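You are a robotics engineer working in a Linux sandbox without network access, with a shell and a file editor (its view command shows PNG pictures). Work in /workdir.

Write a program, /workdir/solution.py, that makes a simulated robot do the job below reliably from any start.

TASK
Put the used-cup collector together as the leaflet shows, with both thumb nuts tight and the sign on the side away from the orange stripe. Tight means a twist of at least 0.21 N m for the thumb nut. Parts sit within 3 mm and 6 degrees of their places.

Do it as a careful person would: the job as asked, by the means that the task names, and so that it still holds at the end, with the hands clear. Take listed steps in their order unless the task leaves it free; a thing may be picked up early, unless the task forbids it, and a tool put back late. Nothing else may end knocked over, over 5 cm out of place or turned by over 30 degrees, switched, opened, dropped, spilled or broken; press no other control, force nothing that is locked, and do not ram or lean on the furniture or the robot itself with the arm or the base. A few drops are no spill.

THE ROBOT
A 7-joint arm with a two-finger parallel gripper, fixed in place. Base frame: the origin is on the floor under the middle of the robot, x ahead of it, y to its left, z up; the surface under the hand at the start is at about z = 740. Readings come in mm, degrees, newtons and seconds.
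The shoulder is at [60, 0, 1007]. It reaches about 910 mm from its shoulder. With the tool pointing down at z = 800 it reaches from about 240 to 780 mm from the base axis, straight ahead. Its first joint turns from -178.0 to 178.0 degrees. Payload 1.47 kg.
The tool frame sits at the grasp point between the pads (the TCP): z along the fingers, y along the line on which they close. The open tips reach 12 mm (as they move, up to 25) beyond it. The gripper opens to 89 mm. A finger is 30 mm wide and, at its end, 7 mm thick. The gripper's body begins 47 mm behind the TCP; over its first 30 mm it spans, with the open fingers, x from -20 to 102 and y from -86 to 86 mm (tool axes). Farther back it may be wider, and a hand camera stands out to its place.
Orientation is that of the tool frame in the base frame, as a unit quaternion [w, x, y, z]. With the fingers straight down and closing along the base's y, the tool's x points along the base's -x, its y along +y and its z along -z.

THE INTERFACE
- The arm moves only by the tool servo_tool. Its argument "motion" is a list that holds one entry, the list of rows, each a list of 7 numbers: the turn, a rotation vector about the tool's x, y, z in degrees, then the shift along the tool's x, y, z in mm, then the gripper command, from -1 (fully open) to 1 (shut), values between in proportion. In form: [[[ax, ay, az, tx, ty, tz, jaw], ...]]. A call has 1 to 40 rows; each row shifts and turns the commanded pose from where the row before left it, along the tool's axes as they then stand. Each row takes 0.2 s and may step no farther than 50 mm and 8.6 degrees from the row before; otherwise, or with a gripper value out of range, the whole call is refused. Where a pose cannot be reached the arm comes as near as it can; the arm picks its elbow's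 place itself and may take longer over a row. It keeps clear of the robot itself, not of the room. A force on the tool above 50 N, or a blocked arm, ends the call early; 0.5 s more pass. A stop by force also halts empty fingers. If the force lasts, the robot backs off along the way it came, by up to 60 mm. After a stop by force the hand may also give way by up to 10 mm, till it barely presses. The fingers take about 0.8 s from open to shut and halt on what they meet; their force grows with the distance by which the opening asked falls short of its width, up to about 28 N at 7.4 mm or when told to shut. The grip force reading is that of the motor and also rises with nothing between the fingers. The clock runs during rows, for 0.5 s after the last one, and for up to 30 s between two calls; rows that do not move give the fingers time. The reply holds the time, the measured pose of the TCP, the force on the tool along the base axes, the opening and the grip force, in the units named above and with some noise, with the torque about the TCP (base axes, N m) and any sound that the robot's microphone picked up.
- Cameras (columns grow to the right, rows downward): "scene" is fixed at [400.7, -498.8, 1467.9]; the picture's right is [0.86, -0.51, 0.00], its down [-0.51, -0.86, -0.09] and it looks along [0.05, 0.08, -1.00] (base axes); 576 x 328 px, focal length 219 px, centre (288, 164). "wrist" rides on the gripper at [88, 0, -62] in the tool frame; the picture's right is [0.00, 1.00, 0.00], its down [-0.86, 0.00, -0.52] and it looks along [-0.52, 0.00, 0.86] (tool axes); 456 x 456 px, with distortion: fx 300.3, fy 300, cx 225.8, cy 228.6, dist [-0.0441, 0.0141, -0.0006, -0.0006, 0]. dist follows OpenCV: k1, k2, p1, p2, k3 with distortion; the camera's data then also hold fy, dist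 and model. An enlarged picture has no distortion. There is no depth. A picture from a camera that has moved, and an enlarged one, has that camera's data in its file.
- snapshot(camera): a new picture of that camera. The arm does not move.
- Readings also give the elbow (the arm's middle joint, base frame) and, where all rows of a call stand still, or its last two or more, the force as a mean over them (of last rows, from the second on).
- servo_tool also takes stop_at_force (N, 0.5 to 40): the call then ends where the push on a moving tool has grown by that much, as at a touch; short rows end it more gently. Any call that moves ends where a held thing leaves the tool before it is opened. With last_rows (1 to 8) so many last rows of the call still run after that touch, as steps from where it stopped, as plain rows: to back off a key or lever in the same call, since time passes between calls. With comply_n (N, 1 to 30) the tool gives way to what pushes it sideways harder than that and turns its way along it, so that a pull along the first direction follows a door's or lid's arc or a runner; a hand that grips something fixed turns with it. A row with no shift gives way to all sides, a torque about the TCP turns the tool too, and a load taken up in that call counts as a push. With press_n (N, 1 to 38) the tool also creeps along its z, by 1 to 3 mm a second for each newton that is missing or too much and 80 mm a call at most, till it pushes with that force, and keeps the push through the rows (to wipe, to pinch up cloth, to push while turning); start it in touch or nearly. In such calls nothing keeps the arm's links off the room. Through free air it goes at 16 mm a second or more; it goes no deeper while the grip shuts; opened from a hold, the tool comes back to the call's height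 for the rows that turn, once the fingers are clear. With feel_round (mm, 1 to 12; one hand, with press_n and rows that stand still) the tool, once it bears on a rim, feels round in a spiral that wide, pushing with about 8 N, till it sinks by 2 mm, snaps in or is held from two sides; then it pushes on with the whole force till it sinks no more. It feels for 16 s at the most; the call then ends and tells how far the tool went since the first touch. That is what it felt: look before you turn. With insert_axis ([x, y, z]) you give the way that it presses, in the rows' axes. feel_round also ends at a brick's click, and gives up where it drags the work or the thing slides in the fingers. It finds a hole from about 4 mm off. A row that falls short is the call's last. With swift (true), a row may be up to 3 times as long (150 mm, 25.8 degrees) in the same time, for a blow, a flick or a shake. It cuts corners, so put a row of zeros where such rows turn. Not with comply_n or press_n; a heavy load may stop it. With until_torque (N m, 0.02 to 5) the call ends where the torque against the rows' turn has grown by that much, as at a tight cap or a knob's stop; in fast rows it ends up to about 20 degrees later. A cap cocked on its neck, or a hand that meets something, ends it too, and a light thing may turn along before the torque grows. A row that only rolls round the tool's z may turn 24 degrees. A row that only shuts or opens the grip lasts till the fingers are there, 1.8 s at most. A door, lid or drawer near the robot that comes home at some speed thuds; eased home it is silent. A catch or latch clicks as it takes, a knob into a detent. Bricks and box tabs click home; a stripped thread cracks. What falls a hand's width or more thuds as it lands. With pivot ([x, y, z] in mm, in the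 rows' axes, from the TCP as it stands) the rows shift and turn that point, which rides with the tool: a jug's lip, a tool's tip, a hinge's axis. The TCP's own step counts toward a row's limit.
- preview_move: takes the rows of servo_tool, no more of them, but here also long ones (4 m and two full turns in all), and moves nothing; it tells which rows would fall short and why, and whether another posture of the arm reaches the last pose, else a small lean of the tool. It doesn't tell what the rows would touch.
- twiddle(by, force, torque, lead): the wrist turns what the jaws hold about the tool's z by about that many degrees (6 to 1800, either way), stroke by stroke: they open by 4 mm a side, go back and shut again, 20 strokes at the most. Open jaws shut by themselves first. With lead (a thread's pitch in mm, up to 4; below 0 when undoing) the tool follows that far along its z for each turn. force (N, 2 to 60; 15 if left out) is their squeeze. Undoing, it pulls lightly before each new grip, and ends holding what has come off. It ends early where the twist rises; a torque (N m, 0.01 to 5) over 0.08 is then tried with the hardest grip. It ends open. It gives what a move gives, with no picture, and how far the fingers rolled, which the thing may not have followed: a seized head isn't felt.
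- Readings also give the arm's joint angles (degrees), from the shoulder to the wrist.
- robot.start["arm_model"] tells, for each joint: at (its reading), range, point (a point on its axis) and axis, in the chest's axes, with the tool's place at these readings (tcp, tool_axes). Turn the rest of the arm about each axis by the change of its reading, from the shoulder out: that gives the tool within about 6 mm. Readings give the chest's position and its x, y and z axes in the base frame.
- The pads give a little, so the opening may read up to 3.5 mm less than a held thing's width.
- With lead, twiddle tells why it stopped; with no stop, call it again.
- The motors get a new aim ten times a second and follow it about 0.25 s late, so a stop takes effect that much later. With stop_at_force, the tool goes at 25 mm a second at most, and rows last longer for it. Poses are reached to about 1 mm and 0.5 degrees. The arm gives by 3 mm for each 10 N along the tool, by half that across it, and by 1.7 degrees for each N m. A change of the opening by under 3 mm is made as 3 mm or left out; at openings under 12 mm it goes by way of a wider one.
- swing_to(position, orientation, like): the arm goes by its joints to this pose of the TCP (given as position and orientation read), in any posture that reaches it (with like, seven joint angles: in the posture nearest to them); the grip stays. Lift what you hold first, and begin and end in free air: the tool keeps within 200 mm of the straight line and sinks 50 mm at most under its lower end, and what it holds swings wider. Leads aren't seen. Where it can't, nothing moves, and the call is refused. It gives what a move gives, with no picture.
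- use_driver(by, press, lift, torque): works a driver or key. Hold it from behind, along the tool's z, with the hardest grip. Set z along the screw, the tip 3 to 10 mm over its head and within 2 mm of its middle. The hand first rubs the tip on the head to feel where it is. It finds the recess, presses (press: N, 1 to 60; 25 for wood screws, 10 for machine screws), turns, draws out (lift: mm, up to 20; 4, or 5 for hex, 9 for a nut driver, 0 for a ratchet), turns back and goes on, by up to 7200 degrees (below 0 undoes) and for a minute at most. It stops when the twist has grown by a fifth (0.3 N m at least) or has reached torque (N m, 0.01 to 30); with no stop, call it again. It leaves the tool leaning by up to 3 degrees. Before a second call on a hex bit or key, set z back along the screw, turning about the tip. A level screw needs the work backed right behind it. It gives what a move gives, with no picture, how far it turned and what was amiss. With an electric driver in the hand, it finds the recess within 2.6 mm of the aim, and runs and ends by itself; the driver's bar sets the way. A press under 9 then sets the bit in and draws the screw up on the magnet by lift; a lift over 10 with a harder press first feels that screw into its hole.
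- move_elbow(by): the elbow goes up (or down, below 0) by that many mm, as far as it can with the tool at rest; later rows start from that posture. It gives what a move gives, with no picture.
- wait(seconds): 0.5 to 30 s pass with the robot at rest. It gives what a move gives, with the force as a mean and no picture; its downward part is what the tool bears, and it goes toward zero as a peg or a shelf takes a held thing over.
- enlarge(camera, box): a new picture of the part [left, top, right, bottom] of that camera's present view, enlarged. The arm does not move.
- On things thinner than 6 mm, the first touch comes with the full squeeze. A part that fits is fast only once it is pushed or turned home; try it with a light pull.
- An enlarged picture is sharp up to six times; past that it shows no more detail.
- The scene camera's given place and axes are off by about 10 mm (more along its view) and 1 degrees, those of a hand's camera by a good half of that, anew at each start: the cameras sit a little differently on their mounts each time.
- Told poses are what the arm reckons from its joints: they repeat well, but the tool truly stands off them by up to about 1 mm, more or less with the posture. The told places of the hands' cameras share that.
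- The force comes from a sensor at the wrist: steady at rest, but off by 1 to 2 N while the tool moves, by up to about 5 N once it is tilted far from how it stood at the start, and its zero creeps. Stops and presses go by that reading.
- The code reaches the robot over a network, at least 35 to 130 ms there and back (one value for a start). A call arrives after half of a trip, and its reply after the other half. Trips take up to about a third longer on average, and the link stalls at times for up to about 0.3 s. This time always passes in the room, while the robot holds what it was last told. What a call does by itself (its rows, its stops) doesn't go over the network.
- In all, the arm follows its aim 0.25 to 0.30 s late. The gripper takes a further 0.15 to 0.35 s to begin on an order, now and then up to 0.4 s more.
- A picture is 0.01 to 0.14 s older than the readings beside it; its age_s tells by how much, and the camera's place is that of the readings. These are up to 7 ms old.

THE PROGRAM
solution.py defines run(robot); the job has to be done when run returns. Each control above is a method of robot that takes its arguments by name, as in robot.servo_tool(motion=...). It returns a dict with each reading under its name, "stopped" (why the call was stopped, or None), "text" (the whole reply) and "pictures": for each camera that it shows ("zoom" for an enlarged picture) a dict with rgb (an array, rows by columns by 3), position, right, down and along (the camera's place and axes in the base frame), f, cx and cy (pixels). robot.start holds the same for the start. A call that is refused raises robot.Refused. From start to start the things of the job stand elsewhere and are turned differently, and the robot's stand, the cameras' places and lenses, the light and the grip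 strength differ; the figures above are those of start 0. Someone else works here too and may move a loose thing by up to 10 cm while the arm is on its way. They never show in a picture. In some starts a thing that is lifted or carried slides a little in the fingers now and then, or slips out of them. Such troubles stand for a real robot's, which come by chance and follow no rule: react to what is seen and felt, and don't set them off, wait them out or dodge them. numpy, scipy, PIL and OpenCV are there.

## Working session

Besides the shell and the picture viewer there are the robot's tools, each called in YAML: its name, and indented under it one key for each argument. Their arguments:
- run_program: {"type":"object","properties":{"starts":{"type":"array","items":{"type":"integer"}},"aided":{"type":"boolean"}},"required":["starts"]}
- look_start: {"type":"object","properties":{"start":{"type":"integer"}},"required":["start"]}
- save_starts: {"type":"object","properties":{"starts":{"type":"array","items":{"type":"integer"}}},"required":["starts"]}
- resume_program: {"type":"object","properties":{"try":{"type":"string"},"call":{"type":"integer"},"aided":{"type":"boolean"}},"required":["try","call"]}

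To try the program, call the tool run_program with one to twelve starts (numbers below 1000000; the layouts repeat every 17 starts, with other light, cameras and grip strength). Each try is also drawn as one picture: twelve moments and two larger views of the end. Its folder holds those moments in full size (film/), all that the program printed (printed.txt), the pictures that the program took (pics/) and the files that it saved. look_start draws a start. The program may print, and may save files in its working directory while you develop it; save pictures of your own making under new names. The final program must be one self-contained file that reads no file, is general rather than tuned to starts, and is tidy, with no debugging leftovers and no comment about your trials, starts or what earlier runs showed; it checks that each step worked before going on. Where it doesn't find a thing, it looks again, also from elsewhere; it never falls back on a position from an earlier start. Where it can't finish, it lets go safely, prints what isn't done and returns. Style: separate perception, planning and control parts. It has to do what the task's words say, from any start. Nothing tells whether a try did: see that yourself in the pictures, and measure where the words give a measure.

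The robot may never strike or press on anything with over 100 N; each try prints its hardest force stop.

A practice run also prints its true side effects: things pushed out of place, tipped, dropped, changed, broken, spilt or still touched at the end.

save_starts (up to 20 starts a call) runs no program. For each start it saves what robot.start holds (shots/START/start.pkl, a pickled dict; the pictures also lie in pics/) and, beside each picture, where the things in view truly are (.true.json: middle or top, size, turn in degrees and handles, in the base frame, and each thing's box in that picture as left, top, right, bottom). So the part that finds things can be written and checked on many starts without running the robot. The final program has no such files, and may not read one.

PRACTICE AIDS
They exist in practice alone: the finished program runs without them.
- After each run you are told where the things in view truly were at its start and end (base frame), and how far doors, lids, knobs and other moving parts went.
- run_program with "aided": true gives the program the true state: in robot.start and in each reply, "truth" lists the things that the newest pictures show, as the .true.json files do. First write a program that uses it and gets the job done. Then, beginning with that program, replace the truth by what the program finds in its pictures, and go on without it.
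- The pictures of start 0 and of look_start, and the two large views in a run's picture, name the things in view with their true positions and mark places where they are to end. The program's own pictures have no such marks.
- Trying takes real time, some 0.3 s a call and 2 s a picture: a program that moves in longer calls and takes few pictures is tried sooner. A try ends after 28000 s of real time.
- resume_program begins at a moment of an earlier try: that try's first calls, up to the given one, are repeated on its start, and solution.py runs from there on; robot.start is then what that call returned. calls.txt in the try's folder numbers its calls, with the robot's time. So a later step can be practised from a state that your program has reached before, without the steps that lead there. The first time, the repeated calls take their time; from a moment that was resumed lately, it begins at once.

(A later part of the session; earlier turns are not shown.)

```bash
cd /workdir/dev; ls; wc -l src/*.py dbg.py; cat src/a_geometry.py src/b_shapes.py src/c_parts.py
```

```text
base6.pkl
build.sh
cal17.pkl
cal19.pkl
cal21.pkl
cal22.pkl
cal25.pkl
cal26.pkl
cal29.pkl
cal33.pkl
col1.py
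dbg.py
env.py
g1.py
g2.py
g3.py
geo.py
last.sh
lay.py
lib0.py
m1.png
m2.png
m3.png
mont.py
mos.py
o1.txt
o2.txt
parts6.pkl
rl.py
show.py
src
t1.py
t2.py
t3.py
t4.py
t5.py
t6.py
t7.py
t8.py
t8b.py
t9.py
v1.py
x.py
x1.pkl
x2.pkl
   87 src/a_geometry.py
  188 src/b_shapes.py
   65 src/c_parts.py
  352 src/d_perception.py
   54 src/e_kinematics.py
  188 src/f_planning.py
   77 src/g_control.py
  319 src/h_job.py
   78 dbg.py
 1408 total
"""Assembles the used-cup collector as its leaflet shows.

Lengths are in mm and angles in degrees. A pose is a 4 x 4 matrix.

  geometry    small helpers for poses
  parts       what the parts look like and where they belong
  perception  finds and measures parts in the hand camera's pictures
  planning    arm postures, free paths and grasps
  control     moves the arm and the gripper
  the job     the leaflet's steps, each one checked
"""
import itertools

import cv2
import numpy as np
from scipy.optimize import least_squares
from scipy.spatial.transform import Rotation


# ============================================================================
# Geometry
# ============================================================================

X, Y, Z = np.eye(3)


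def unit(v):
    v = np.asarray(v, float)
    return v / np.maximum(np.linalg.norm(v, axis=-1, keepdims=True), 1e-12)


def turn(axis, angle):
    return Rotation.from_rotvec(unit(axis) * angle, degrees=True).as_matrix()


def turn_vector(rotation):
    return Rotation.from_matrix(rotation).as_rotvec(degrees=True)


def turn_between(a, b):
    """The smallest rotation that takes direction a to direction b."""
    axis = np.cross(a, b)
    return turn(axis if np.linalg.norm(axis) > 1e-9 else np.cross(a, [.6, .8, 0]), angle_between(a, b))


def angle_between(a, b):
    return np.degrees(np.arccos(np.clip(unit(a) @ unit(b), -1, 1)))


def heading(v):
    return np.degrees(np.arctan2(v[1], v[0]))


def wrap(angle):
    return (angle + 180) % 360 - 180


def pose(position=(0, 0, 0), rotation=np.eye(3)):
    matrix = np.eye(4)
    matrix[:3, :3], matrix[:3, 3] = rotation, position
    return matrix


def twist(values):
    """The pose made of a shift and a rotation vector, six numbers in all."""
    return pose(values[:3], Rotation.from_rotvec(values[3:], degrees=True).as_matrix())


def twist_of(matrix):
    return np.r_[matrix[:3, 3], turn_vector(matrix[:3, :3])]


def inverse(matrix):
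    return pose(-matrix[:3, :3].T @ matrix[:3, 3], matrix[:3, :3].T)


def apply(matrix, points):
    return np.asarray(points, float) @ matrix[:3, :3].T + matrix[:3, 3]


def shifted(matrix, shift):
    return pose(matrix[:3, 3] + shift, matrix[:3, :3])


HALF_TURN = pose(rotation=turn(Z, 180))


# ============================================================================
# Parts
# ============================================================================

def _line(a, b, spacing):
    count = int(np.clip(np.linalg.norm(b - a) / spacing, 1, 120))
    steps = (np.arange(count)[:, None] + .5) / count
    return a + steps * (b - a), np.tile(unit(b - a), (count, 1))


class Lathe:
    """A body turned about an upright axis, from its closed (radius, height) profile."""
    CELL = .1

    def __init__(self, profile, at=(0, 0), soft=()):
        self.profile, self.at, self.soft = np.array(profile, float), np.r_[at, 0.], soft
        self.low = self.profile.min(0) - 1
        cells = np.round((self.profile - self.low) / self.CELL).astype(np.int32)
        cells[self.profile[:, 0] == 0, 0] = 0
        self.section = np.zeros(cells.max(0)[::-1] + 10, np.uint8)
        cv2.fillPoly(self.section, [cells], 1)
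        self.section = cv2.erode(self.section, np.ones((5, 5), np.uint8)) > 0

    def contains(self, points):
        p = points - self.at
        column = (np.hypot(p[..., 0], p[..., 1]) - self.low[0]) / self.CELL
        row = (p[..., 2] - self.low[1]) / self.CELL
        rows, columns = self.section.shape
        return self.section[np.clip(row, 0, rows - 1).astype(int), np.clip(column, 0, columns - 1).astype(int)]

    def edges(self, eye, spacing):
        """Its sharp rims, and its flanks and soft rims where they outline it for the eye."""
        eye = eye - self.at
        steps = np.roll(self.profile, -1, 0) - self.profile
        for i, (r, z) in enumerate(self.profile):
            if r == 0:
                continue
            a = np.linspace(0, 2 * np.pi, int(np.clip(2 * np.pi * r / spacing, 10, 200)), endpoint=False)
            if i in self.soft:
                sight = np.c_[np.full(len(a), z - eye[2]), eye[0] * np.cos(a) + eye[1] * np.sin(a) - r]
                a = a[(sight @ steps[i - 1]) * (sight @ steps[i]) < 0]
            yield (self.at + np.c_[r * np.cos(a), r * np.sin(a), np.full(len(a), z)],
                   np.c_[-np.sin(a), np.cos(a), 0 * a])
            widening, rise = steps[i]
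            if rise > 1.6:
                cosine = (r + (eye[2] - z) * widening / rise) / max(np.hypot(*eye[:2]), 1e-6)
                for side in (-1, 1) if abs(cosine) < .95 else ():
                    a = np.arctan2(eye[1], eye[0]) + side * np.arccos(cosine)
                    out = np.array([np.cos(a), np.sin(a), 0])
                    foot = self.at + r * out + z * Z
                    yield _line(foot, foot + widening * out + rise * Z, spacing)


class Block:
    """A box whose upright corners may be rounded."""

    def __init__(self, size, heights, at=(0, 0), corner=0.):
        self.half = np.r_[size, heights[1] - heights[0]] / 2
        self.middle, self.corner = np.r_[at, np.mean(heights)], corner

    def contains(self, points, margin=.2):
        out = np.abs(points - self.middle) - (self.half - margin)
        rounded = np.hypot(*np.moveaxis(np.maximum(out[..., :2] + self.corner, 0), -1, 0))
        return (rounded <= self.corner) & (out[..., 2] < 0)

    def edges(self, eye, spacing):
        for along in range(2 if self.corner else 3):
            reach = np.eye(3)[along] * (self.half[along] - self.corner)
            for signs in itertools.product((-1, 1), repeat=2):
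                middle = self.middle + np.insert(signs, along, 0) * self.half
                yield _line(middle - reach, middle + reach, spacing)


class Hole:
    """A piece that is cut out of the others."""

    def __init__(self, piece):
        self.piece, self.edges = piece, piece.edges

    def contains(self, points):
        return np.any([self.piece.contains(points + shift) for shift in .5 * np.r_[np.eye(3), -np.eye(3)]], 0)


class Shape:
    """Pieces joined to one rigid body."""

    def __init__(self, *pieces):
        self.pieces = pieces

    def contains(self, points):
        inside = np.zeros(points.shape[:-1], bool)
        for piece in self.pieces:
            if isinstance(piece, Hole):
                inside[inside] = ~piece.contains(points[inside])
            else:
                inside |= piece.contains(points)
        return inside

    def edges(self, eye, spacing):
        lines = [line for piece in self.pieces for line in piece.edges(eye, spacing)]
        return np.vstack([points for points, _ in lines]), np.vstack([ways for _, ways in lines])

    def hides(self, points, eye, depth=150):
        steps = np.r_[np.arange(.6, 12, .8), np.arange(12, depth, 2.)]
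        return self.contains(points[:, None] + unit(eye - points)[:, None] * steps[:, None]).any(1)


def disc(radius, low, high, at=(0, 0)):
    return Lathe([(0, low), (radius, low), (radius, high), (0, high)], at)


class Bulk:
    """An upright box (length, width) or cylinder (diameter,) that a thing fills."""

    def __init__(self, size, heights, at=(0, 0), bore=0):
        self.round, self.bore = len(size) == 1, bore
        self.half = np.array([size[0], size[-1], heights[1] - heights[0]]) / 2
        self.middle = np.r_[at, np.mean(heights)]

    def distance(self, points):
        out = np.abs(points - self.middle)
        if self.round:
            radius = np.hypot(out[..., 0], out[..., 1])
            across = np.maximum(radius - self.half[0], self.bore / 2 - radius if self.bore else -np.inf)
            out = np.stack([across, out[..., 2] - self.half[2]], -1)
        else:
            out = out - self.half
        return np.linalg.norm(np.maximum(out, 0), axis=-1) + np.minimum(out.max(-1), 0)

    def skin(self, spacing):
        """Points on its surface."""
        x, y, z = (np.linspace(-h, h, int(2 * h / spacing) + 2) for h in self.half)
        if self.round:
            a = np.linspace(0, 2 * np.pi, 16, endpoint=False)
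            points = [(self.half[0] * np.cos(b), self.half[0] * np.sin(b), h) for b in a for h in z]
        else:
            points = [p for p in itertools.product(x, y, z) if (np.abs(p) >= self.half - 1e-6).any()]
        return self.middle + np.array(points)


class Grip:
    """A way to hold a part: the fingers close on `point`, which lies `bite` behind their tips."""

    def __init__(self, point, bite, width, opening, spins=(0,), leans=range(-120, 121, 10)):
        self.point, self.bite, self.width, self.opening = np.array(point, float), bite, width, opening
        self.spins, self.leans = spins, leans


class Part:
    """A kind of thing: its looks, the room it takes, the ways it can lie on the table and how it is held.

    Its frame has the origin under its middle and z up, as it stands in the collector.
    """

    def __init__(self, name, shape, bulk, paint, painted=None, rests=(np.eye(4),), symmetry=0, landmark=None,
                 grip=None):
        self.name, self.shape, self.bulk, self.paint = name, shape, bulk, paint
        self.rests, self.grip = rests, grip
        self.symmetry = symmetry  # the turn about z after which it looks the same; 0 if it is round
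        self.landmark = landmark  # a round piece of it that is quick to find, and where that sits
        self.skin = np.vstack([piece.skin(15) for piece in bulk])
        low, high = self.skin.min(0), self.skin.max(0)
        self.middle, self.size = (low + high) / 2, np.linalg.norm(high - low)
        tried = np.random.default_rng(0).uniform(low, high, (6000, 3))
        self.flecks = tried[(painted or shape).contains(tried)][:40]


class Thing:
    """A part in its present place."""

    def __init__(self, part, at):
        self.part, self.at = part, at
        self.loose = part.grip is not None  # it is still to be fitted
        self.source = at  # where it was last picked up

    @property
    def middle(self):
        return apply(self.at, self.part.middle)

    @property
    def skin(self):
        return apply(self.at, self.part.skin)


def lying(tilt, height):
    return pose((0, 0, height), turn(Y, tilt))


TABLE = 740.
DECK = 14.      # top of the base's slab
SPIGOT_Y = 82.  # the tubes' seats, to either side of the middle
POST_Y = 147.
POST_TOP = 167.
PLATE_FOOT = DECK + 130
PLATE_TOP = 6.
COLLAR_TOP = 22.
SLOT_X = 45.
SLOT_TOP = 20.
SPOUT = 36.     # length of the funnel's spout
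LEDGE = 59.     # height of the ledge in the funnel
SIDES = (-1, 1)

_SPIGOT = [(0, DECK), (42.4, DECK), (42.4, DECK + 7), (39, DECK + 12), (0, DECK + 12)]
_SPIGOTS = [Lathe(_SPIGOT, (0, side * SPIGOT_Y), soft=[2]) for side in SIDES]
_RING = Lathe([(27.9, DECK), (32, DECK), (32, DECK + 8), (29.4, DECK + 8), (27.9, DECK + 6.5)], soft=[4])
_POSTS = [Lathe([(0, DECK), (4, DECK), (4, POST_TOP - 1.2), (3, POST_TOP), (0, POST_TOP)],
                (0, side * POST_Y), soft=[2]) for side in SIDES]
_COLLAR = Lathe([(10.5, PLATE_TOP), (19, PLATE_TOP), (19, COLLAR_TOP), (12, COLLAR_TOP), (10.5, COLLAR_TOP - 1.5)],
                soft=[0, 4])

SLOT = Shape(Block((10.8, 66.8), (PLATE_TOP, SLOT_TOP), (SLOT_X, 0), corner=2),
             Hole(Block((4.7, 60.7), (PLATE_TOP, SLOT_TOP), (SLOT_X, 0))))
SPIGOT = Part("spigot", Shape(Lathe(_SPIGOT, soft=[2])), [Bulk((85,), (DECK, DECK + 12))], "dark")
COLLAR = Part("collar", Shape(_COLLAR), [Bulk((38,), (PLATE_TOP, COLLAR_TOP))], "dark")
BASE = Part("base", Shape(*_SPIGOTS, _RING, *_POSTS),
            [Bulk((116, 330), (0, DECK))] + [Bulk((8,), (0, POST_TOP), (0, side * POST_Y)) for side in SIDES]
            + [Bulk((85,), (0, DECK + 12), (0, side * SPIGOT_Y)) for side in SIDES],
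            "dark", Shape(*_SPIGOTS), symmetry=360, landmark=(SPIGOT, (0, SPIGOT_Y, 0)))
BOTTLE = Part("drain bottle",
              Shape(Lathe([(0, 0), (27, 0), (27, 93), (15.5, 108), (15.5, 120), (13.5, 120), (13.5, 2), (0, 2)],
                          soft=[2, 3, 6])),
              [Bulk((54,), (0, 100)), Bulk((31,), (100, 120))], "pale",
              Shape(disc(24, 5, 85)), [np.eye(4), lying(90, 27)],
              grip=Grip((0, 0, 78), 14, 54, 74))
TUBE = Part("cup tube", Shape(Lathe([(43, 0), (46, 0), (46, 130), (43, 130)])),
            [Bulk((92,), (0, 130))], "green", rests=[np.eye(4), lying(90, 46)],
            grip=Grip((0, 44.5, 116), 14, 4, 34, spins=(0, 180)))
PLATE = Part("top plate",
             Shape(Block((110, 330), (1, PLATE_TOP), corner=12), _COLLAR, *SLOT.pieces,
                   *[Hole(disc(radius, 1, PLATE_TOP, (0, side * y)))
                     for radius, y in ((41.45, SPIGOT_Y), (4.7, POST_Y)) for side in SIDES]),
             [Bulk((110, 330), (0, PLATE_TOP)), Bulk((38,), (0, COLLAR_TOP)),
              Bulk((11, 67), (0, SLOT_TOP), (SLOT_X, 0))], "dark", rests=[pose((0, 0, 9))], symmetry=360,
             landmark=(COLLAR, (0, 0, 0)),
             grip=Grip((0, 0, 14), 6, 38, 46, spins=(0, 180, 90, 270), leans=(0, -5, 5, -10, 10)))
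NUT = Part("thumb nut", Shape(Lathe([(4.3, 0), (14.5, 0), (14.2, 15), (4.3, 15)], soft=[0])),
           [Bulk((30,), (0, 15))], "neutral", rests=[np.eye(4), lying(90, 15)], grip=Grip((0, 0, 9), 6, 29, 46))
FUNNEL = Part("drain funnel",
              Shape(Lathe([(7.5, 0), (8.6, 0), (10, 1.5), (10, SPOUT), (15, SPOUT), (29, 53.7), (29, 70), (26.5, 70),
                           (26.5, LEDGE), (21, LEDGE), (21, 52), (7.5, 40)], soft=[0, 1, 2, 3, 4, 5, 8, 10, 11])),
              [Bulk((20,), (0, SPOUT)), Bulk((44,), (SPOUT, LEDGE)), Bulk((58,), (47, 70), bore=53)], "orange",
              rests=[np.eye(4), lying(70.5, 9.9), lying(180, 70)], grip=Grip((0, 0, 62), 9, 58, 74))
STRAINER = Part("strainer",
                Shape(Lathe([(0, 0), (24.5, 0), (24.5, 2), (6, 2), (6, 24), (5.2, 25), (0, 25)], soft=[1, 4])),
                [Bulk((49,), (0, 2)), Bulk((12,), (0, 25))], "neutral",
                rests=[np.eye(4), lying(130, 20.1), lying(180, 25)], grip=Grip((0, 0, 20), 6, 12, 26))
SIGN = Part("sign", Shape(Block((4, 60), (0, 110))), [Bulk((4, 60), (0, 110))], "yellow",
            Shape(Block((4, 56), (20, 108))), [np.eye(4), lying(90, 2)], symmetry=180,
            grip=Grip((0, 0, 94), 14, 4, 28, spins=[90]))
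FUNNEL_STAND = Part("funnel's stand", Shape(Lathe([(10.5, 0), (16, 0), (16, 36), (11.5, 36), (10.5, 35)], soft=[0, 4])),
                    [Bulk((32,), (0, 36), bore=22)], "blue")
```

```bash
cd /workdir/dev; cat src/d_perception.py
```

```text
# ============================================================================
# Perception
# ============================================================================

FINGER = (0, 18, 38, 50, 75), (7, 10, 16, 36, 42)  # its thickness at these distances behind the tip


def tip_reach(opening):
    """How far the fingertips stand out beyond the TCP: the fingers swing on 55 mm links."""
    return np.sqrt(55 ** 2 - (opening / 2 - 9) ** 2) - 29.9


def finger_corners(opening):
    """For each finger, the corners of its tapering stretches, in the tool frame."""
    sections = list(zip(*FINGER))
    return [np.array([(x, side * (opening / 2 + y), tip_reach(opening) - back)
                      for back, thickness in stretch for y in (0, thickness) for x in (-15, 15)])
            for side in SIDES for stretch in zip(sections, sections[1:])]


class Camera:
    """The hand camera: its told place on the tool, and how it truly sits on its mount."""

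    def __init__(self, picture, tool):
        self.on_tool = inverse(tool) @ self.told_pose(picture)
        self.focal, self.centre = picture["f"], np.array([picture["cx"], picture["cy"]])
        self.width = picture["rgb"].shape[1]
        self.mount = np.eye(4)
        cast = picture["rgb"][-56:-16, np.r_[10:50, -50:-10]].mean((0, 1))  # the black fingers fill these corners
        self.balance = (cast.mean() / cast).clip(.6, 1.6).astype(np.float32)

    @staticmethod
    def told_pose(picture):
        axes = np.c_[picture["right"], picture["down"], picture["along"]]
        return pose(picture["position"], Rotation.from_matrix(axes).as_matrix())

    def box_around(self, tool, points):
        """The square of the picture that holds these points."""
        seen = apply(inverse(tool @ self.on_tool @ self.mount), points)
        pixels = np.clip(seen[:, :2] / np.maximum(seen[:, 2:], 1) * self.focal + self.centre, 0, self.width)
        low, high = pixels.min(0), pixels.max(0)
        side = int(np.clip((high - low).max() + 10, self.width / 5, self.width))
        left, top = np.clip((low + high - side) / 2, 0, self.width - side).astype(int).tolist()
        return [left, top, left + side, top + side]


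class View:
    """One undistorted picture of the hand camera."""

    def __init__(self, camera, picture, opening):
        self.camera, self.told = camera, camera.told_pose(picture)
        self.tool = self.told @ inverse(camera.on_tool)
        self.focal, self.centre = picture["f"], np.array([picture["cx"], picture["cy"]]) - .5
        self.rgb = cv2.GaussianBlur(picture["rgb"] * camera.balance, (0, 0), .9)
        self.free = np.zeros(self.rgb.shape[:2], np.uint8)
        self.free[4:-4, 4:-4] = 1
        for corners in finger_corners(opening):
            self.cover(apply(self.tool, corners))
        across, down = (cv2.Sobel(self.rgb, cv2.CV_32F, dx, 1 - dx, scale=1 / 8) for dx in (1, 0))
        xx, yy, xy = (across ** 2).sum(2), (down ** 2).sum(2), (across * down).sum(2)
        self.grain = max(np.sqrt(np.median(xx + yy)), .5)
        self._directions = {0: np.dstack([xx - yy, 2 * xy]) / (xx + yy + (2.5 * self.grain) ** 2)[..., None]}
        self._paints = {}

    @property
    def pose(self):
        return self.told @ self.camera.mount

    def project(self, points, camera_pose=None):
        seen = apply(inverse(self.pose if camera_pose is None else camera_pose), points)
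        return seen[..., :2] / np.maximum(seen[..., 2:], 1) * self.focal + self.centre

    def scale(self, point):
        """mm per pixel at a point."""
        return np.linalg.norm(point - self.pose[:3, 3]) / self.focal

    def cover(self, corners, margin=1.):
        """Leaves out the stretch of the picture that a convex thing hides."""
        hull = cv2.convexHull(np.clip(self.project(corners), -5000, 5000).astype(np.int32))
        cv2.fillPoly(self.free, [hull], 0)
        cv2.polylines(self.free, [hull], True, 0, 4 + int(2 * margin / self.scale(corners.mean(0))))

    def read(self, layer, pixels):
        """A layer's values at these pixels, and whether each is in clear view."""
        x, y = (np.clip(pixels[..., i] + .5, 0, layer.shape[1 - i] - 1).astype(int) for i in (0, 1))
        return layer[y, x], self.free[y, x] > 0

    def directions(self, blur):
        """The edges' doubled normal directions; near unit length on any clear edge."""
        blur = round(blur)
        if blur not in self._directions:
            self._directions[blur] = cv2.GaussianBlur(self._directions[0], (0, 0), blur)
        return self._directions[blur]

    def paint(self, name):
        """Where the picture has this kind of colour."""
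        if name not in self._paints:
            r, g, b = np.moveaxis(self.rgb + 4, 2, 0)
            neutral = (np.abs(np.log(b / r) - .05) < .25) & (np.abs(np.log(g * g / (r * b))) < .25)
            self._paints[name] = {
                "green": (g > 1.25 * r) & (g > .98 * b),
                "orange": (r > 1.35 * g) & (r > 1.7 * b),
                "yellow": (g > 1.4 * b) & (r > .9 * g) & (r < 1.4 * g),
                "blue": (b > 1.25 * r) & (b > g),
                "dark": neutral & (g < .9 * np.median(g)),
                "pale": neutral & (g > .6 * np.median(g)),
                "neutral": neutral}[name]
        return self._paints[name]

    def hidden(self, points, things):
        """Which points lie behind one of these things."""
        eye, behind = self.pose[:3, 3], np.zeros(len(points), bool)
        ways, lengths = unit(eye - points), np.linalg.norm(eye - points, axis=1)
        for thing in things:
            back = inverse(thing.at)
            for bulk in thing.part.bulk:
                offset, radius = apply(thing.at, bulk.middle) - points, np.linalg.norm(bulk.half)
                near = np.flatnonzero(~behind & (np.linalg.norm(np.cross(offset, ways), axis=1) < radius))
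                gone, least = np.full(len(near), 5.), np.full(len(near), np.inf)
                for _ in range(14 if len(near) else 0):
                    ahead = bulk.distance(apply(back, points[near] + gone[:, None] * ways[near]))
                    gone, least = np.minimum(gone + np.maximum(ahead, 3), lengths[near]), np.minimum(least, ahead)
                behind[near] = least < .7
        return behind

    def outline(self, shape, at, spacing=5, blockers=()):
        """The shape's edge points that the camera can see, and their normals in the picture."""
        eye = apply(inverse(at), self.pose[:3, 3])
        points, ways = shape.edges(eye, spacing * self.scale(at[:3, 3]))
        pixels = self.project(apply(at, points))
        keep = (np.abs(pixels / len(self.free) - .5) < .6).all(1)
        keep[keep] = ~shape.hides(points[keep], eye)
        keep[keep] = ~self.hidden(apply(at, points[keep]), blockers)
        along = unit(self.project(apply(at, points[keep] + .1 * ways[keep])) - pixels[keep])
        return points[keep], np.c_[along[:, 1], -along[:, 0]]

    def edge_match(self, points, normals, blur=0):
        """How well sets of points lie on edges with these normals (up to 1), and the share in view."""
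        found, clear = self.read(self.directions(blur), self.project(points))
        wanted = np.c_[normals[:, 0] ** 2 - normals[:, 1] ** 2, 2 * normals[:, 0] * normals[:, 1]]
        count = clear.sum(-1)
        return ((found * wanted).sum(-1) * clear).sum(-1) / np.maximum(count, 12), count / max(len(normals), 1)

    def paint_match(self, name, points):
        """The share of each set of points that has this colour, and the share in view."""
        found, clear = self.read(self.paint(name), self.project(points))
        return (found & clear).sum(-1) / np.maximum(clear.sum(-1), 1), clear.mean(-1)

    def nearest_edges(self, pixels, normals, reach):
        """For each pixel, how far along its normal the nearest clear edge is, and how sure that is."""
        steps = np.arange(-reach - 1, reach + 1.01, .5)
        colours = 0
        for aside in (-2, 0, 2):
            grid = pixels[:, None] + normals[:, None] * steps[:, None] + aside * normals[:, None, ::-1] * [1, -1]
            colours += cv2.remap(self.rgb, grid.astype(np.float32), None, cv2.INTER_CUBIC,
                                 borderMode=cv2.BORDER_REPLICATE) / 3
        slope = np.linalg.norm(colours[:, 2:] - colours[:, :-2], axis=2) / self.grain
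        before, here, after, steps = slope[:, :-2], slope[:, 1:-1], slope[:, 2:], steps[2:-2]
        merit = ((here > before) & (here >= after)) * (
            np.minimum(here, 8) * np.exp(-(steps / reach) ** 2) + .01 * here)
        best = np.arange(len(pixels)), merit.argmax(1)
        bend = np.minimum(before[best] - 2 * here[best] + after[best], -1e-6)
        offsets = steps[best[1]] + np.clip(.25 * (before[best] - after[best]) / bend, -.5, .5)
        return offsets, np.clip((here[best] - 1.3) / 3, 0, 1) * (merit[best] > 0) * self.read(self.free, pixels)[1]


class Sighting:
    """A part's pose as a picture shows it, with the share of its edges that were found there."""

    def __init__(self, view, part, at, blockers):
        self.at = at
        points, normals = view.outline(part.shape, at, blockers=blockers)
        self.edges, clear = view.edge_match(apply(at, points), normals)
        self.in_view = clear * len(points) / max(len(view.outline(part.shape, at)[0]), 1)
        paint = view.paint_match(part.paint, apply(at, part.flecks))[0]
        self.merit = self.edges * min(1, .5 + paint) * min(1, self.in_view / .3)


def measure(view, part, guess, spread, blockers=(), frame=None):
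    """Fits a part's edges to a picture.

    `spread` is how far the guess may be off, as a twist in `frame` (the part's middle, level, if left out).
    """
    frame = pose(apply(guess, part.middle)) if frame is None else frame
    spread, local = np.maximum(spread, 1e-3), inverse(frame) @ guess

    def placed(values):
        return frame @ twist(values) @ local

    # Narrow the spread down by trying many poses on ever less blurred edges.
    random = np.random.default_rng(0)
    values, scatter = np.zeros(6), np.diag(spread ** 2.)
    for remaining in range(6, 0, -1):
        points, normals = view.outline(part.shape, placed(values), 8, blockers)
        if len(points) < 12:
            return Sighting(view, part, guess, blockers)
        tried = np.vstack([values, random.multivariate_normal(values, scatter, 500)])
        turns = Rotation.from_rotvec(tried[:, 3:], degrees=True).as_matrix()
        moved = apply(frame, apply(local, points) @ turns.transpose(0, 2, 1) + tried[:, None, :3])
        blur = np.clip(.4 * np.abs(np.diff(view.project(moved[:40]), axis=0)).mean(), 1, 2 * remaining)
        match, in_view = view.edge_match(moved, normals, blur)
        merit = match * np.sqrt(in_view / max(in_view[0], .05)).clip(0, 1) - .002 * ((tried / spread) ** 2).sum(1)
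        best = tried[np.argsort(-merit)[:20]]
        values, scatter = best[:5].mean(0), np.cov(best.T) + .02 * scatter

    # Settle on the edges themselves.
    for reach in (5, 4, 3, 3, 2.5, 2.5):
        points, normals = view.outline(part.shape, placed(values), 5, blockers)
        if len(points) < 12:
            return Sighting(view, part, guess, blockers)
        pixels = view.project(apply(placed(values), points))
        offsets, weights = view.nearest_edges(pixels, normals, reach)
        weights = weights / (1 + (offsets / (.35 * reach)) ** 2) ** 1.5
        effect = np.array([((view.project(apply(placed(values + nudge), points)) - pixels) * normals).sum(1)
                           for nudge in 1e-3 * np.eye(6)]) / 1e-3
        values = values + np.linalg.solve((effect * weights) @ effect.T + np.diag(2 / spread ** 2),
                                          (effect * weights) @ offsets - 2 * values / spread ** 2)
    return Sighting(view, part, placed(values), blockers)


def candidates(views, part, rests, places, step, agreeing, most=6):
    """The likeliest poses of a part that lies in one of these ways at one of these places.

    A pose counts for as much as the weakest of its `agreeing` best pictures makes of it.
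    """
    anchor = part.middle
    if part.landmark:
        landmark, anchor = part.landmark
        near = candidates(views, landmark, part.rests[:1], places, step, agreeing, 10)
        places = np.vstack([places[:0]] + [grid(pose([*at[:2, 3], places[0, 2]]), (-4, 5), (-4, 5), 4) for at in near])
    found = []
    for rest in rests:
        origins = places - apply(rest, anchor) * [1, 1, 0]
        flecks = origins[:, None] + apply(rest, part.flecks[:12])
        painted = np.array([np.all(np.greater(view.paint_match(part.paint, flecks), .55), 0) for view in views])
        likely = np.flatnonzero(painted.sum(0) >= agreeing)
        tiles = np.unique(places[likely, :2] // 90, axis=0, return_inverse=True)[1].ravel()
        for tile in np.unique(tiles):
            members = likely[tiles == tile]
            merits = np.zeros((len(views), len(members)))
            for i in np.flatnonzero(painted[:, members].any(1)):
                points, normals = views[i].outline(part.shape, shifted(rest, origins[members].mean(0)),
                                                   max(3, part.size / 40))
                blur = .5 * step / views[i].scale(origins[members[0]])
                match, in_view = views[i].edge_match(origins[members, None] + apply(rest, points), normals, blur)
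                merits[i] = match * painted[i, members] * np.minimum(in_view / .8, 1)
            merits = np.sort(merits, 0)[-agreeing]
            for _ in range(2):
                best = merits.argmax()
                found.append((merits[best], shifted(rest, origins[members[best]])))
                merits[np.linalg.norm(places[members] - places[members[best]], axis=1) < 20] = 0
    chosen = []
    for merit, at in sorted(found, key=lambda item: -item[0]):
        if len(chosen) < most and merit > .05 and not any(same_pose(part, at, other, 12, 20) for other in chosen):
            chosen.append(at)
    return chosen


def same_pose(part, a, b, distance, angle):
    """Whether two poses of a part agree, but for turns that do not show."""
    spin = angle_between(a[:3, 0], b[:3, 0]) if part.symmetry else 0
    spin = min(spin, 180 - spin) if part.symmetry == 180 else spin
    return (np.linalg.norm(apply(a, part.middle) - apply(b, part.middle)) < distance
            and max(angle_between(a[:3, 2], b[:3, 2]), spin) < angle)


def ways_to_lie(part, rest):
    """The rest pose, turned about the upright in steps fine enough for a search."""
    if not part.symmetry and abs(rest[2, 2]) > .99:
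        return [rest]
    span = part.symmetry if part.symmetry and rest[2, 2] > .99 else 360
    return [pose(rotation=turn(Z, a)) @ rest for a in np.arange(0, span, np.clip(1500 / part.size, 4, 15))]


def grid(frame, x_range, y_range, step):
    return apply(frame, list(itertools.product(np.arange(*x_range, step), np.arange(*y_range, step), [0])))


def calibrate(camera, sightings, base):
    """Sets the camera's mount so that all (view, pose) sightings of the base agree; returns the base's pose."""
    marks = np.array([(x, y, DECK + 8) for x in (-40, 40) for y in (-120, 0, 120)]
                     + [(0, side * POST_Y, .7 * POST_TOP) for side in SIDES])
    seen = [view.project(apply(at, marks)) for view, at in sightings]
    spread = np.array([8, 8, 8, 1, 1, 1, 30, 30, 1, .15, .15, 5])

    def misses(values):
        points = apply(base @ twist(values[6:]), marks)
        return np.r_[np.ravel([(view.project(points, view.told @ twist(values[:6])) - pixels)
                               * view.scale(base[:3, 3]) / .6 for (view, _), pixels in zip(sightings, seen)]),
                     values / spread]

    values = least_squares(misses, np.zeros(12), loss="soft_l1").x
    camera.mount = twist(values[:6])
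    return base @ twist(values[6:]), .6 * np.median(np.abs(misses(values)[:-12]))


def slack(shift, rise, tilt, spin):
    """How far a pose may be off: level and upright, in mm, then in tilt and in spin."""
    return np.array([shift, shift, rise, tilt, tilt, spin], float)


def find(views, part, places, step, taken, count=1, agreeing=2):
    """The poses of up to `count` parts of a kind that lie on the table, apart from the things `taken`."""
    found = []
    for rest in part.rests:
        for guess in candidates(views, part, ways_to_lie(part, rest), places, step, agreeing, 2 + 2 * count):
            showing = [view for view in views if view.paint_match(part.paint, apply(guess, part.flecks))[1] > .75]
            showing.sort(key=lambda view: -view.paint_match(part.paint, apply(guess, part.flecks))[0]
                         / view.scale(guess[:3, 3]))
            spread = slack(5, 4, 3, 3) if part is PLATE else slack(5, 1.5, 1.5, 6)
            sightings = sorted((measure(view, part, guess, spread) for view in showing[:agreeing + 1]),
                               key=lambda sighting: -sighting.merit)[:agreeing]
            if len(sightings) == agreeing and same_pose(part, sightings[0].at, sightings[-1].at, 10, 15):
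                found.append((np.mean([sighting.merit for sighting in sightings]), sightings[0].at))
        chosen = []
        for merit, at in sorted(found, key=lambda item: -item[0]):
            others = list(taken) + [Thing(part, other) for _, other in chosen]
            if merit > .48 and len(chosen) < count and not any(overlap(Thing(part, at), other) for other in others):
                chosen.append((merit, at))
        if len(chosen) == count and chosen[-1][0] > .68:
            break
    return [at for _, at in chosen]


def overlap(a, b):
    """Whether one thing would stand inside the other."""
    if {a.part, b.part} == {FUNNEL, FUNNEL_STAND}:
        return False
    return any(piece.distance(apply(inverse(outer.at), inner.middle)) < 0
               for inner, outer in ((a, b), (b, a)) for piece in outer.part.bulk)


def slot_side(views, at):
    """The plate's pose, turned by half a turn if the pictures show its slot on the other side."""
    def match(plate):
        matches = []
        for view in views:
            points, normals = view.outline(SLOT, plate, 3)
            matches.append(max(np.prod(view.edge_match(apply(shifted(plate, plate[:3, 0] * dx), points), normals))
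                               for dx in np.arange(-2, 2.1, .5)) if len(points) else 0)
        return np.sum(matches)

    return max(at, at @ HALF_TURN, key=match)


def stripe_share(view, base):
    """How much of the stripe's place on the base's -x face is orange, and the share of it in view."""
    rows = np.array([[(-58, y, z) for y in range(-40, 41, 4)] for z in range(2, 13)])
    orange, in_view = view.paint_match("orange", apply(base, rows))
    return orange.max(), in_view.mean()
```

```bash
cd /workdir/dev; cat src/e_kinematics.py src/f_planning.py src/g_control.py
```

```text
# ============================================================================
# Planning
# ============================================================================

def hand(position, facing, lean=0.):
    """A tool pose with the fingers down and the camera looking towards `facing`.

    A positive lean swings the fingertips towards the camera's side.
    """
    return pose(position, turn(Z, facing) @ turn(Y, lean) @ np.diag([-1., 1, -1]))


class Kinematics:
    """The arm's postures with the elbow straight up."""
    FREE = [0, 1, 3, 4, 5, 6]

    def __init__(self, start):
        model = start["arm_model"]
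        chest = pose(start["chest position"], np.transpose(start["chest axes"]))
        self.rest, limits = np.array(model["at"]), np.array(model["range"])
        self.lowest = np.maximum(limits[:, 0] + 10, [-180, -180, -180, 36, -120, 12, -180])
        self.highest = np.minimum(limits[:, 1] - [10, 10, 10, 3, 10, 10, 10], [180, 180, 180, 180, 120, 180, 180])
        self.points = apply(chest, model["point"])
        self.axes = unit(np.array(model["axis"]) @ chest[:3, :3].T)
        self.tool = chest @ pose(model["tcp"], Rotation.from_matrix(np.transpose(model["tool_axes"])).as_matrix())
        self.shoulder = self.points[0]

    def forward(self, joints):
        """The tool's pose, and the point and the axis of each joint."""
        turns = Rotation.from_rotvec(self.axes * (joints - self.rest)[:, None], degrees=True).as_matrix()
        moved, points, axes = np.eye(4), [], []
        for point, axis, rotation in zip(self.points, self.axes, turns):
            points.append(apply(moved, point))
            axes.append(moved[:3, :3] @ axis)
            moved = moved @ pose(point - rotation @ point, rotation)
        return moved @ self.tool, np.array(points), np.array(axes)

    def solve(self, tool):
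        """Joint angles for a tool pose, or None where it is out of easy reach."""
        bearing = heading(tool[:3, 3] - 250 * tool[:3, 2] - self.shoulder)
        level = turn_between(tool[:3, 2], -Z) @ tool[:3, 0]
        joints = np.array([bearing, 10, 0, 100, 0, 70, wrap(bearing - heading(level))])
        for _ in range(30):
            reached, points, axes = self.forward(joints)
            miss = np.r_[tool[:3, 3] - reached[:3, 3], 3.5 * turn_vector(tool[:3, :3] @ reached[:3, :3].T)]
            if np.abs(miss).max() < .3:
                joints[6] = wrap(joints[6])
                return joints if ((joints > self.lowest) & (joints < self.highest)).all() else None
            effect = np.c_[np.radians(np.cross(axes, reached[:3, 3] - points)), 3.5 * axes][self.FREE].T
            step = np.linalg.solve(effect.T @ effect + .02 * np.eye(6), effect.T @ miss)
            joints[self.FREE] += step * min(1, 25 / np.abs(step).max())
        return None


def hand_points(opening):
    """Points all over the gripper, its camera and the wrist, in the tool frame."""
    fingers = [(x, side * (opening / 2 + share * np.interp(back, *FINGER)), tip_reach(opening) - back)
               for side in SIDES for back in range(0, 76, 5) for x in (-15, -5, 5, 15) for share in (0, .5, 1)]
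    return np.vstack([fingers, _HAND_BODY])


_HAND_BODY = np.vstack([piece.skin(14) for piece in (
    Bulk((44, 100), (-77, -47)), Bulk((76, 106), (-150, -77)), Bulk((88,), (-290, -150)),
    Bulk((34, 60), (-88, -47), (87, 0)), Bulk((66, 40), (-150, -88), (71, 0)))])


class Scene:
    """The things of the job, and the room around them that the arm must keep out of.

    `site` lies under the middle of the base, with x pointing away from the robot.
    """

    def __init__(self, site, shoulder, overhead_camera):
        self.site, self.things = site, []
        self.unseen = []  # room that is kept clear till it has been looked at
        leaflet = site @ pose((87, 0, 100), turn(Y, 36))
        self.table = (Bulk((3000, 3000), (-100, 0)), site)
        self.robot = (Bulk((240,), (-600, 100)), pose(shoulder))
        self.surroundings = [
            (Bulk((260, 450), (0, 100), (207, 0)), site), (Bulk((10, 430), (0, 332), (5, 0)), leaflet),
            (Bulk((100, 3000), (0, 900), (350, 0)), site), (Bulk((100,), (-30, 200)), pose(overhead_camera)),
            (Bulk((540, 400), (0, 70), (30, 670)), site), (Bulk((220, 400), (0, 370), (190, 670)), site),
            (Bulk((540, 400), (0, 40), (30, -680)), site)]

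    def of(self, part):
        return [thing for thing in self.things if thing.part is part]

    def obstacles(self, without=()):
        return self.surroundings + self.unseen + [(piece, thing.at) for thing in self.things if thing not in without
                                                  for piece in thing.part.bulk]

    def open_table(self, step):
        """Places all over the table where a part may lie."""
        places = grid(np.eye(4), (-260, 290), (-470, 460), step)
        return apply(self.site, places[(places[:, 0] < 78) | (np.abs(places[:, 1]) > 222)])


def gap(points, obstacles, enough=40.):
    """The least distance from the points to the obstacles, counted up to `enough`."""
    middle = (points.min(0) + points.max(0)) / 2
    radius = np.linalg.norm(points - middle, axis=1).max()
    for bulk, at in obstacles:
        back = inverse(at)
        if bulk.distance(apply(back, middle)) < radius + enough:
            enough = min(enough, bulk.distance(apply(back, points)).min())
    return enough


def backed(tool, distance):
    return shifted(tool, -distance * tool[:3, 2])


def spins(part):
    """The turns about its own axis that leave a part looking the same."""
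    return [pose(rotation=turn(Z, angle)) for angle in range(0, 360, part.symmetry or 15)]


class Planner:
    """Chooses tool poses and paths that the arm can reach and that touch nothing."""
    LINK_RADIUS = 58

    def __init__(self, kinematics, scene, camera):
        self.kinematics, self.scene, self.camera = kinematics, scene, camera

    def room(self, joints, points, without=(), table=True):
        """How far the arm, and these points that ride on the tool, are from everything."""
        tool, centres, _ = self.kinematics.forward(joints)
        obstacles = self.scene.obstacles(without) + [self.scene.table] * table
        links = np.vstack([np.linspace(a, b, 8) for a, b in zip(centres[3:6], centres[4:7])])
        return min(gap(apply(tool, points), obstacles + [self.scene.robot]),
                   gap(links, obstacles + [self.scene.table], 40 + self.LINK_RADIUS) - self.LINK_RADIUS)

    def free(self, tool, points, margin):
        joints = self.kinematics.solve(tool)
        return joints is not None and self.room(joints, points) > margin

    def viewpoint(self, target, distance, facing, lean, points):
        """A free tool pose that shows the target from about this distance and side."""
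        options = itertools.product(range(-180, 180, 30), (0, -15, 15, -30, 30), (1, .8, 1.2, .6))
        for aside, tilt, share in sorted(options, key=lambda o: abs(o[0]) / 3 + abs(o[1]) + 70 * abs(o[2] - 1)):
            tool = hand((0, 0, 0), facing + aside, lean + tilt)
            tool = shifted(tool, target - apply(tool @ self.camera.on_tool, share * distance * Z))
            if self.free(tool, points, 30):
                return tool
        return None

    def way_out(self, tool, distance, points):
        """The farthest reachable pose, up to this distance behind the tool, that is not cramped."""
        for back in range(distance, 40, -10):
            if self.free(backed(tool, back), points, 2):
                return backed(tool, back)
        return backed(tool, min(distance, 40))

    def exits(self, tool, joints, points):
        """(distance, tool pose, posture, room) for the places that a free straight move leads to."""
        found = [(0, tool, joints, self.room(joints, points))]
        inward = unit((self.kinematics.shoulder - tool[:3, 3]) * [1, 1, 0])
        for way in Z, unit(Z + .5 * inward), unit(Z - .5 * inward), -tool[:3, 2]:
            for distance in range(20, 321, 20):
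                moved = shifted(tool, distance * way)
                posture = self.kinematics.solve(moved)
                room = -np.inf if posture is None else self.room(posture, points)
                if room < min(found[0][3] - 1, 6):
                    break
                if distance % 40 == 0 and not any(np.allclose(moved, other[1], atol=5) for other in found):
                    found.append((distance + 20 * (way is not Z), moved, posture, room))
        return found

    def route(self, start, joints, goal, points):
        """A free way: the pose to go straight to, and the postures to swing through from there.

        The last of them leads straight to the goal. None if there is no such way.
        """
        end = self.kinematics.solve(goal)
        if end is None:
            return None

        def clear(a, b):
            between = np.linspace(a, b, int(np.abs(b - a) @ [12, 12, 6, 9, 6, 6, 3] / 25) + 3)[1:-1]
            order = np.argsort([format(i + 1, "012b")[::-1] for i in range(len(between))])
            return all(self.room(posture, points) > margin for posture in between[order])

        outs, ins = self.exits(start, joints, points), self.exits(goal, end, points)
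        detours = [self.kinematics.solve(pose(apply(self.scene.site, (x, y, z)), tool[:3, :3]))
                   for z in (220, 300, 150) for x in (-150, -230) for y in (0, -200, 200) for tool in (start, goal)]
        for margin in 25, 10:
            pairs = sorted(((a, b) for a in outs for b in ins if min(a[3], b[3]) > margin),
                           key=lambda pair: pair[0][0] + pair[1][0])
            for a, b in pairs:
                if clear(a[2], b[2]):
                    return a[1], [b[2]]
            for via in (posture for posture in detours if posture is not None):
                a = next((a for a in outs if a[3] > margin and clear(a[2], via)), None)
                b = a and next((b for b in ins if b[3] > margin and clear(via, b[2])), None)
                if b and self.room(via, points) > margin:
                    return a[1], [via, b[2]]
        return None

    def holds(self, part):
        """The tool's poses in the part's frame that hold it, the straightest first."""
        grip, size = part.grip, tip_reach(part.grip.width)
        for lean, spin in itertools.product(sorted(grip.leans, key=abs), grip.spins):
            hold = backed(hand(grip.point, spin, lean), size - grip.bite)
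            if gap(apply(hold, _HAND_BODY), [(piece, np.eye(4)) for piece in part.bulk]) > 3:
                yield hold, abs(lean)

    def stance(self, part, at, hold, way_out, without, wish=None):
        """The best turn of a part at `at` for the hand to stand in this hold, and its drawback.

        The hand has to be free there, and also a little way out in the direction `way_out`.
        """
        points, options = hand_points(part.grip.opening), []
        for spin in spins(part):
            tool = at @ spin @ hold
            if abs(tool[2, 1]) > .15 or gap(apply(tool, points), [self.scene.table]) < 1:
                continue
            room = min(gap(apply(shifted(tool, out * unit(way_out - tool[:3, 2])), points),
                           self.scene.obstacles(without), 20) for out in (0, 25, 50))
            if room > 2:
                options.append((60 / room + angle_between(tool[:3, 2], -Z) / 4 + (wish(tool) if wish else 0), spin))
        best = (np.inf, None)
        for drawback, spin in sorted(options, key=lambda option: option[0]):
            if drawback >= best[0]:
                break
            tool = at @ spin @ hold
            postures = [self.kinematics.solve(t) for t in (tool, shifted(tool, 40 * Z), backed(tool, 40))]
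            if all(q is not None and self.room(q, points, without, table=False) > 2 for q in postures):
                drawback += max(0, abs(postures[0][6]) - 130) / 10 + max(0, postures[0][3] - 140) / 5
                best = min(best, (drawback, spin), key=lambda option: option[0])
        return best

    def grasp(self, thing, seat, wish=None):
        """The hold (tool pose in the thing's frame) for picking a thing up so that it can be put at `seat`."""
        best = (np.inf, None)
        for hold, lean in self.holds(thing.part):
            if lean / 4 >= best[0]:
                break
            picking, spin = self.stance(thing.part, thing.at, hold, Z, [thing])
            if picking < best[0]:
                placing = self.stance(thing.part, seat, hold, Z, [thing], wish)[0]
                best = min(best, (picking + placing + lean / 4, spin @ hold), key=lambda option: option[0])
        return best[1]
# ============================================================================
# Control
# ============================================================================

class Trouble(Exception):
    """Something did not go as planned; the step is tried again."""


class Arm:
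    """Moves the tool and the fingers, and keeps the latest readings."""
    WIDEST = 88.9

    def __init__(self, robot):
        self.robot, self.jaw = robot, -1.
        self._read(robot.start)
        self.aim = self.tool  # the commanded pose, from which the rows of servo_tool count

    def _read(self, reply):
        w, x, y, z = reply["orientation"]
        self.tool = pose(reply["position"], Rotation.from_quat([x, y, z, w]).as_matrix())
        self.joints, self.opening = np.array(reply["joint angles"]), reply["grip_width"]
        self.force, self.torque = np.array(reply["force"]), np.array(reply["ft_torque"])
        self.stopped, self.text = reply.get("stopped"), reply.get("text")

    def _servo(self, rows, **options):
        self._read(self.robot.servo_tool(motion=[[[*map(float, row), self.jaw] for row in rows]], **options))

    def picture(self, box):
        return self.robot.enlarge(camera="wrist", box=box)["pictures"]["zoom"]

    def rest(self, seconds=.5):
        self._read(self.robot.wait(seconds=seconds))

    def move(self, goal, step=25., **options):
        """Goes straight to the goal; False if it was stopped on the way."""
        start = self.aim
        shift, rotation = goal[:3, 3] - start[:3, 3], turn_vector(start[:3, :3].T @ goal[:3, :3])
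        count = int(min(np.ceil(max(np.linalg.norm(shift) / step, np.linalg.norm(rotation) / 6, 1)), 40))

        def along(share):
            return shifted(start @ twist(np.r_[0, 0, 0, share * rotation]), share * shift)

        rows = [twist_of(inverse(along(i / count)) @ along((i + 1) / count)) for i in range(count)]
        self._servo([np.roll(row, 3) for row in rows], **options)
        self.aim = goal
        if self.stopped:
            self.aim = along(np.clip((self.tool - start)[:3, 3] @ shift / max(shift @ shift, 1e-9), 0, 1))
        return not self.stopped

    def feel(self, goal, force=5):
        """Goes slowly to the goal; False if it touched something first."""
        return self.move(goal, 4, stop_at_force=force)

    def swing(self, tool, joints):
        x, y, z, w = Rotation.from_matrix(tool[:3, :3]).as_quat().tolist()
        try:
            self._read(self.robot.swing_to(position=tool[:3, 3].tolist(), orientation=[w, x, y, z],
                                           like=joints.tolist()))
        except self.robot.Refused as refusal:
            raise Trouble(f"the arm cannot swing there ({refusal})")
        self.aim = self.tool if self.stopped else tool
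        if self.stopped:
            raise Trouble(f"the arm was stopped on its way ({self.stopped})")

    def set_fingers(self, opening):
        self.jaw = float(np.clip(1 - 2 * opening / self.WIDEST, -1, 1))
        self._servo(np.zeros((2, 6)))

    def search_hole(self, direction, radius, force):
        """Presses the held part along `direction` and lets it feel round for the way in."""
        self._servo(np.zeros((2, 6)), press_n=force, feel_round=radius,
                    insert_axis=(self.aim[:3, :3].T @ direction).tolist())
        self.aim = self.tool

    def twiddle(self, by, **options):
        self._read(self.robot.twiddle(by=by, **options))
        self.aim, self.jaw = self.tool, float(np.clip(1 - 2 * self.opening / self.WIDEST, -1, 1))
```

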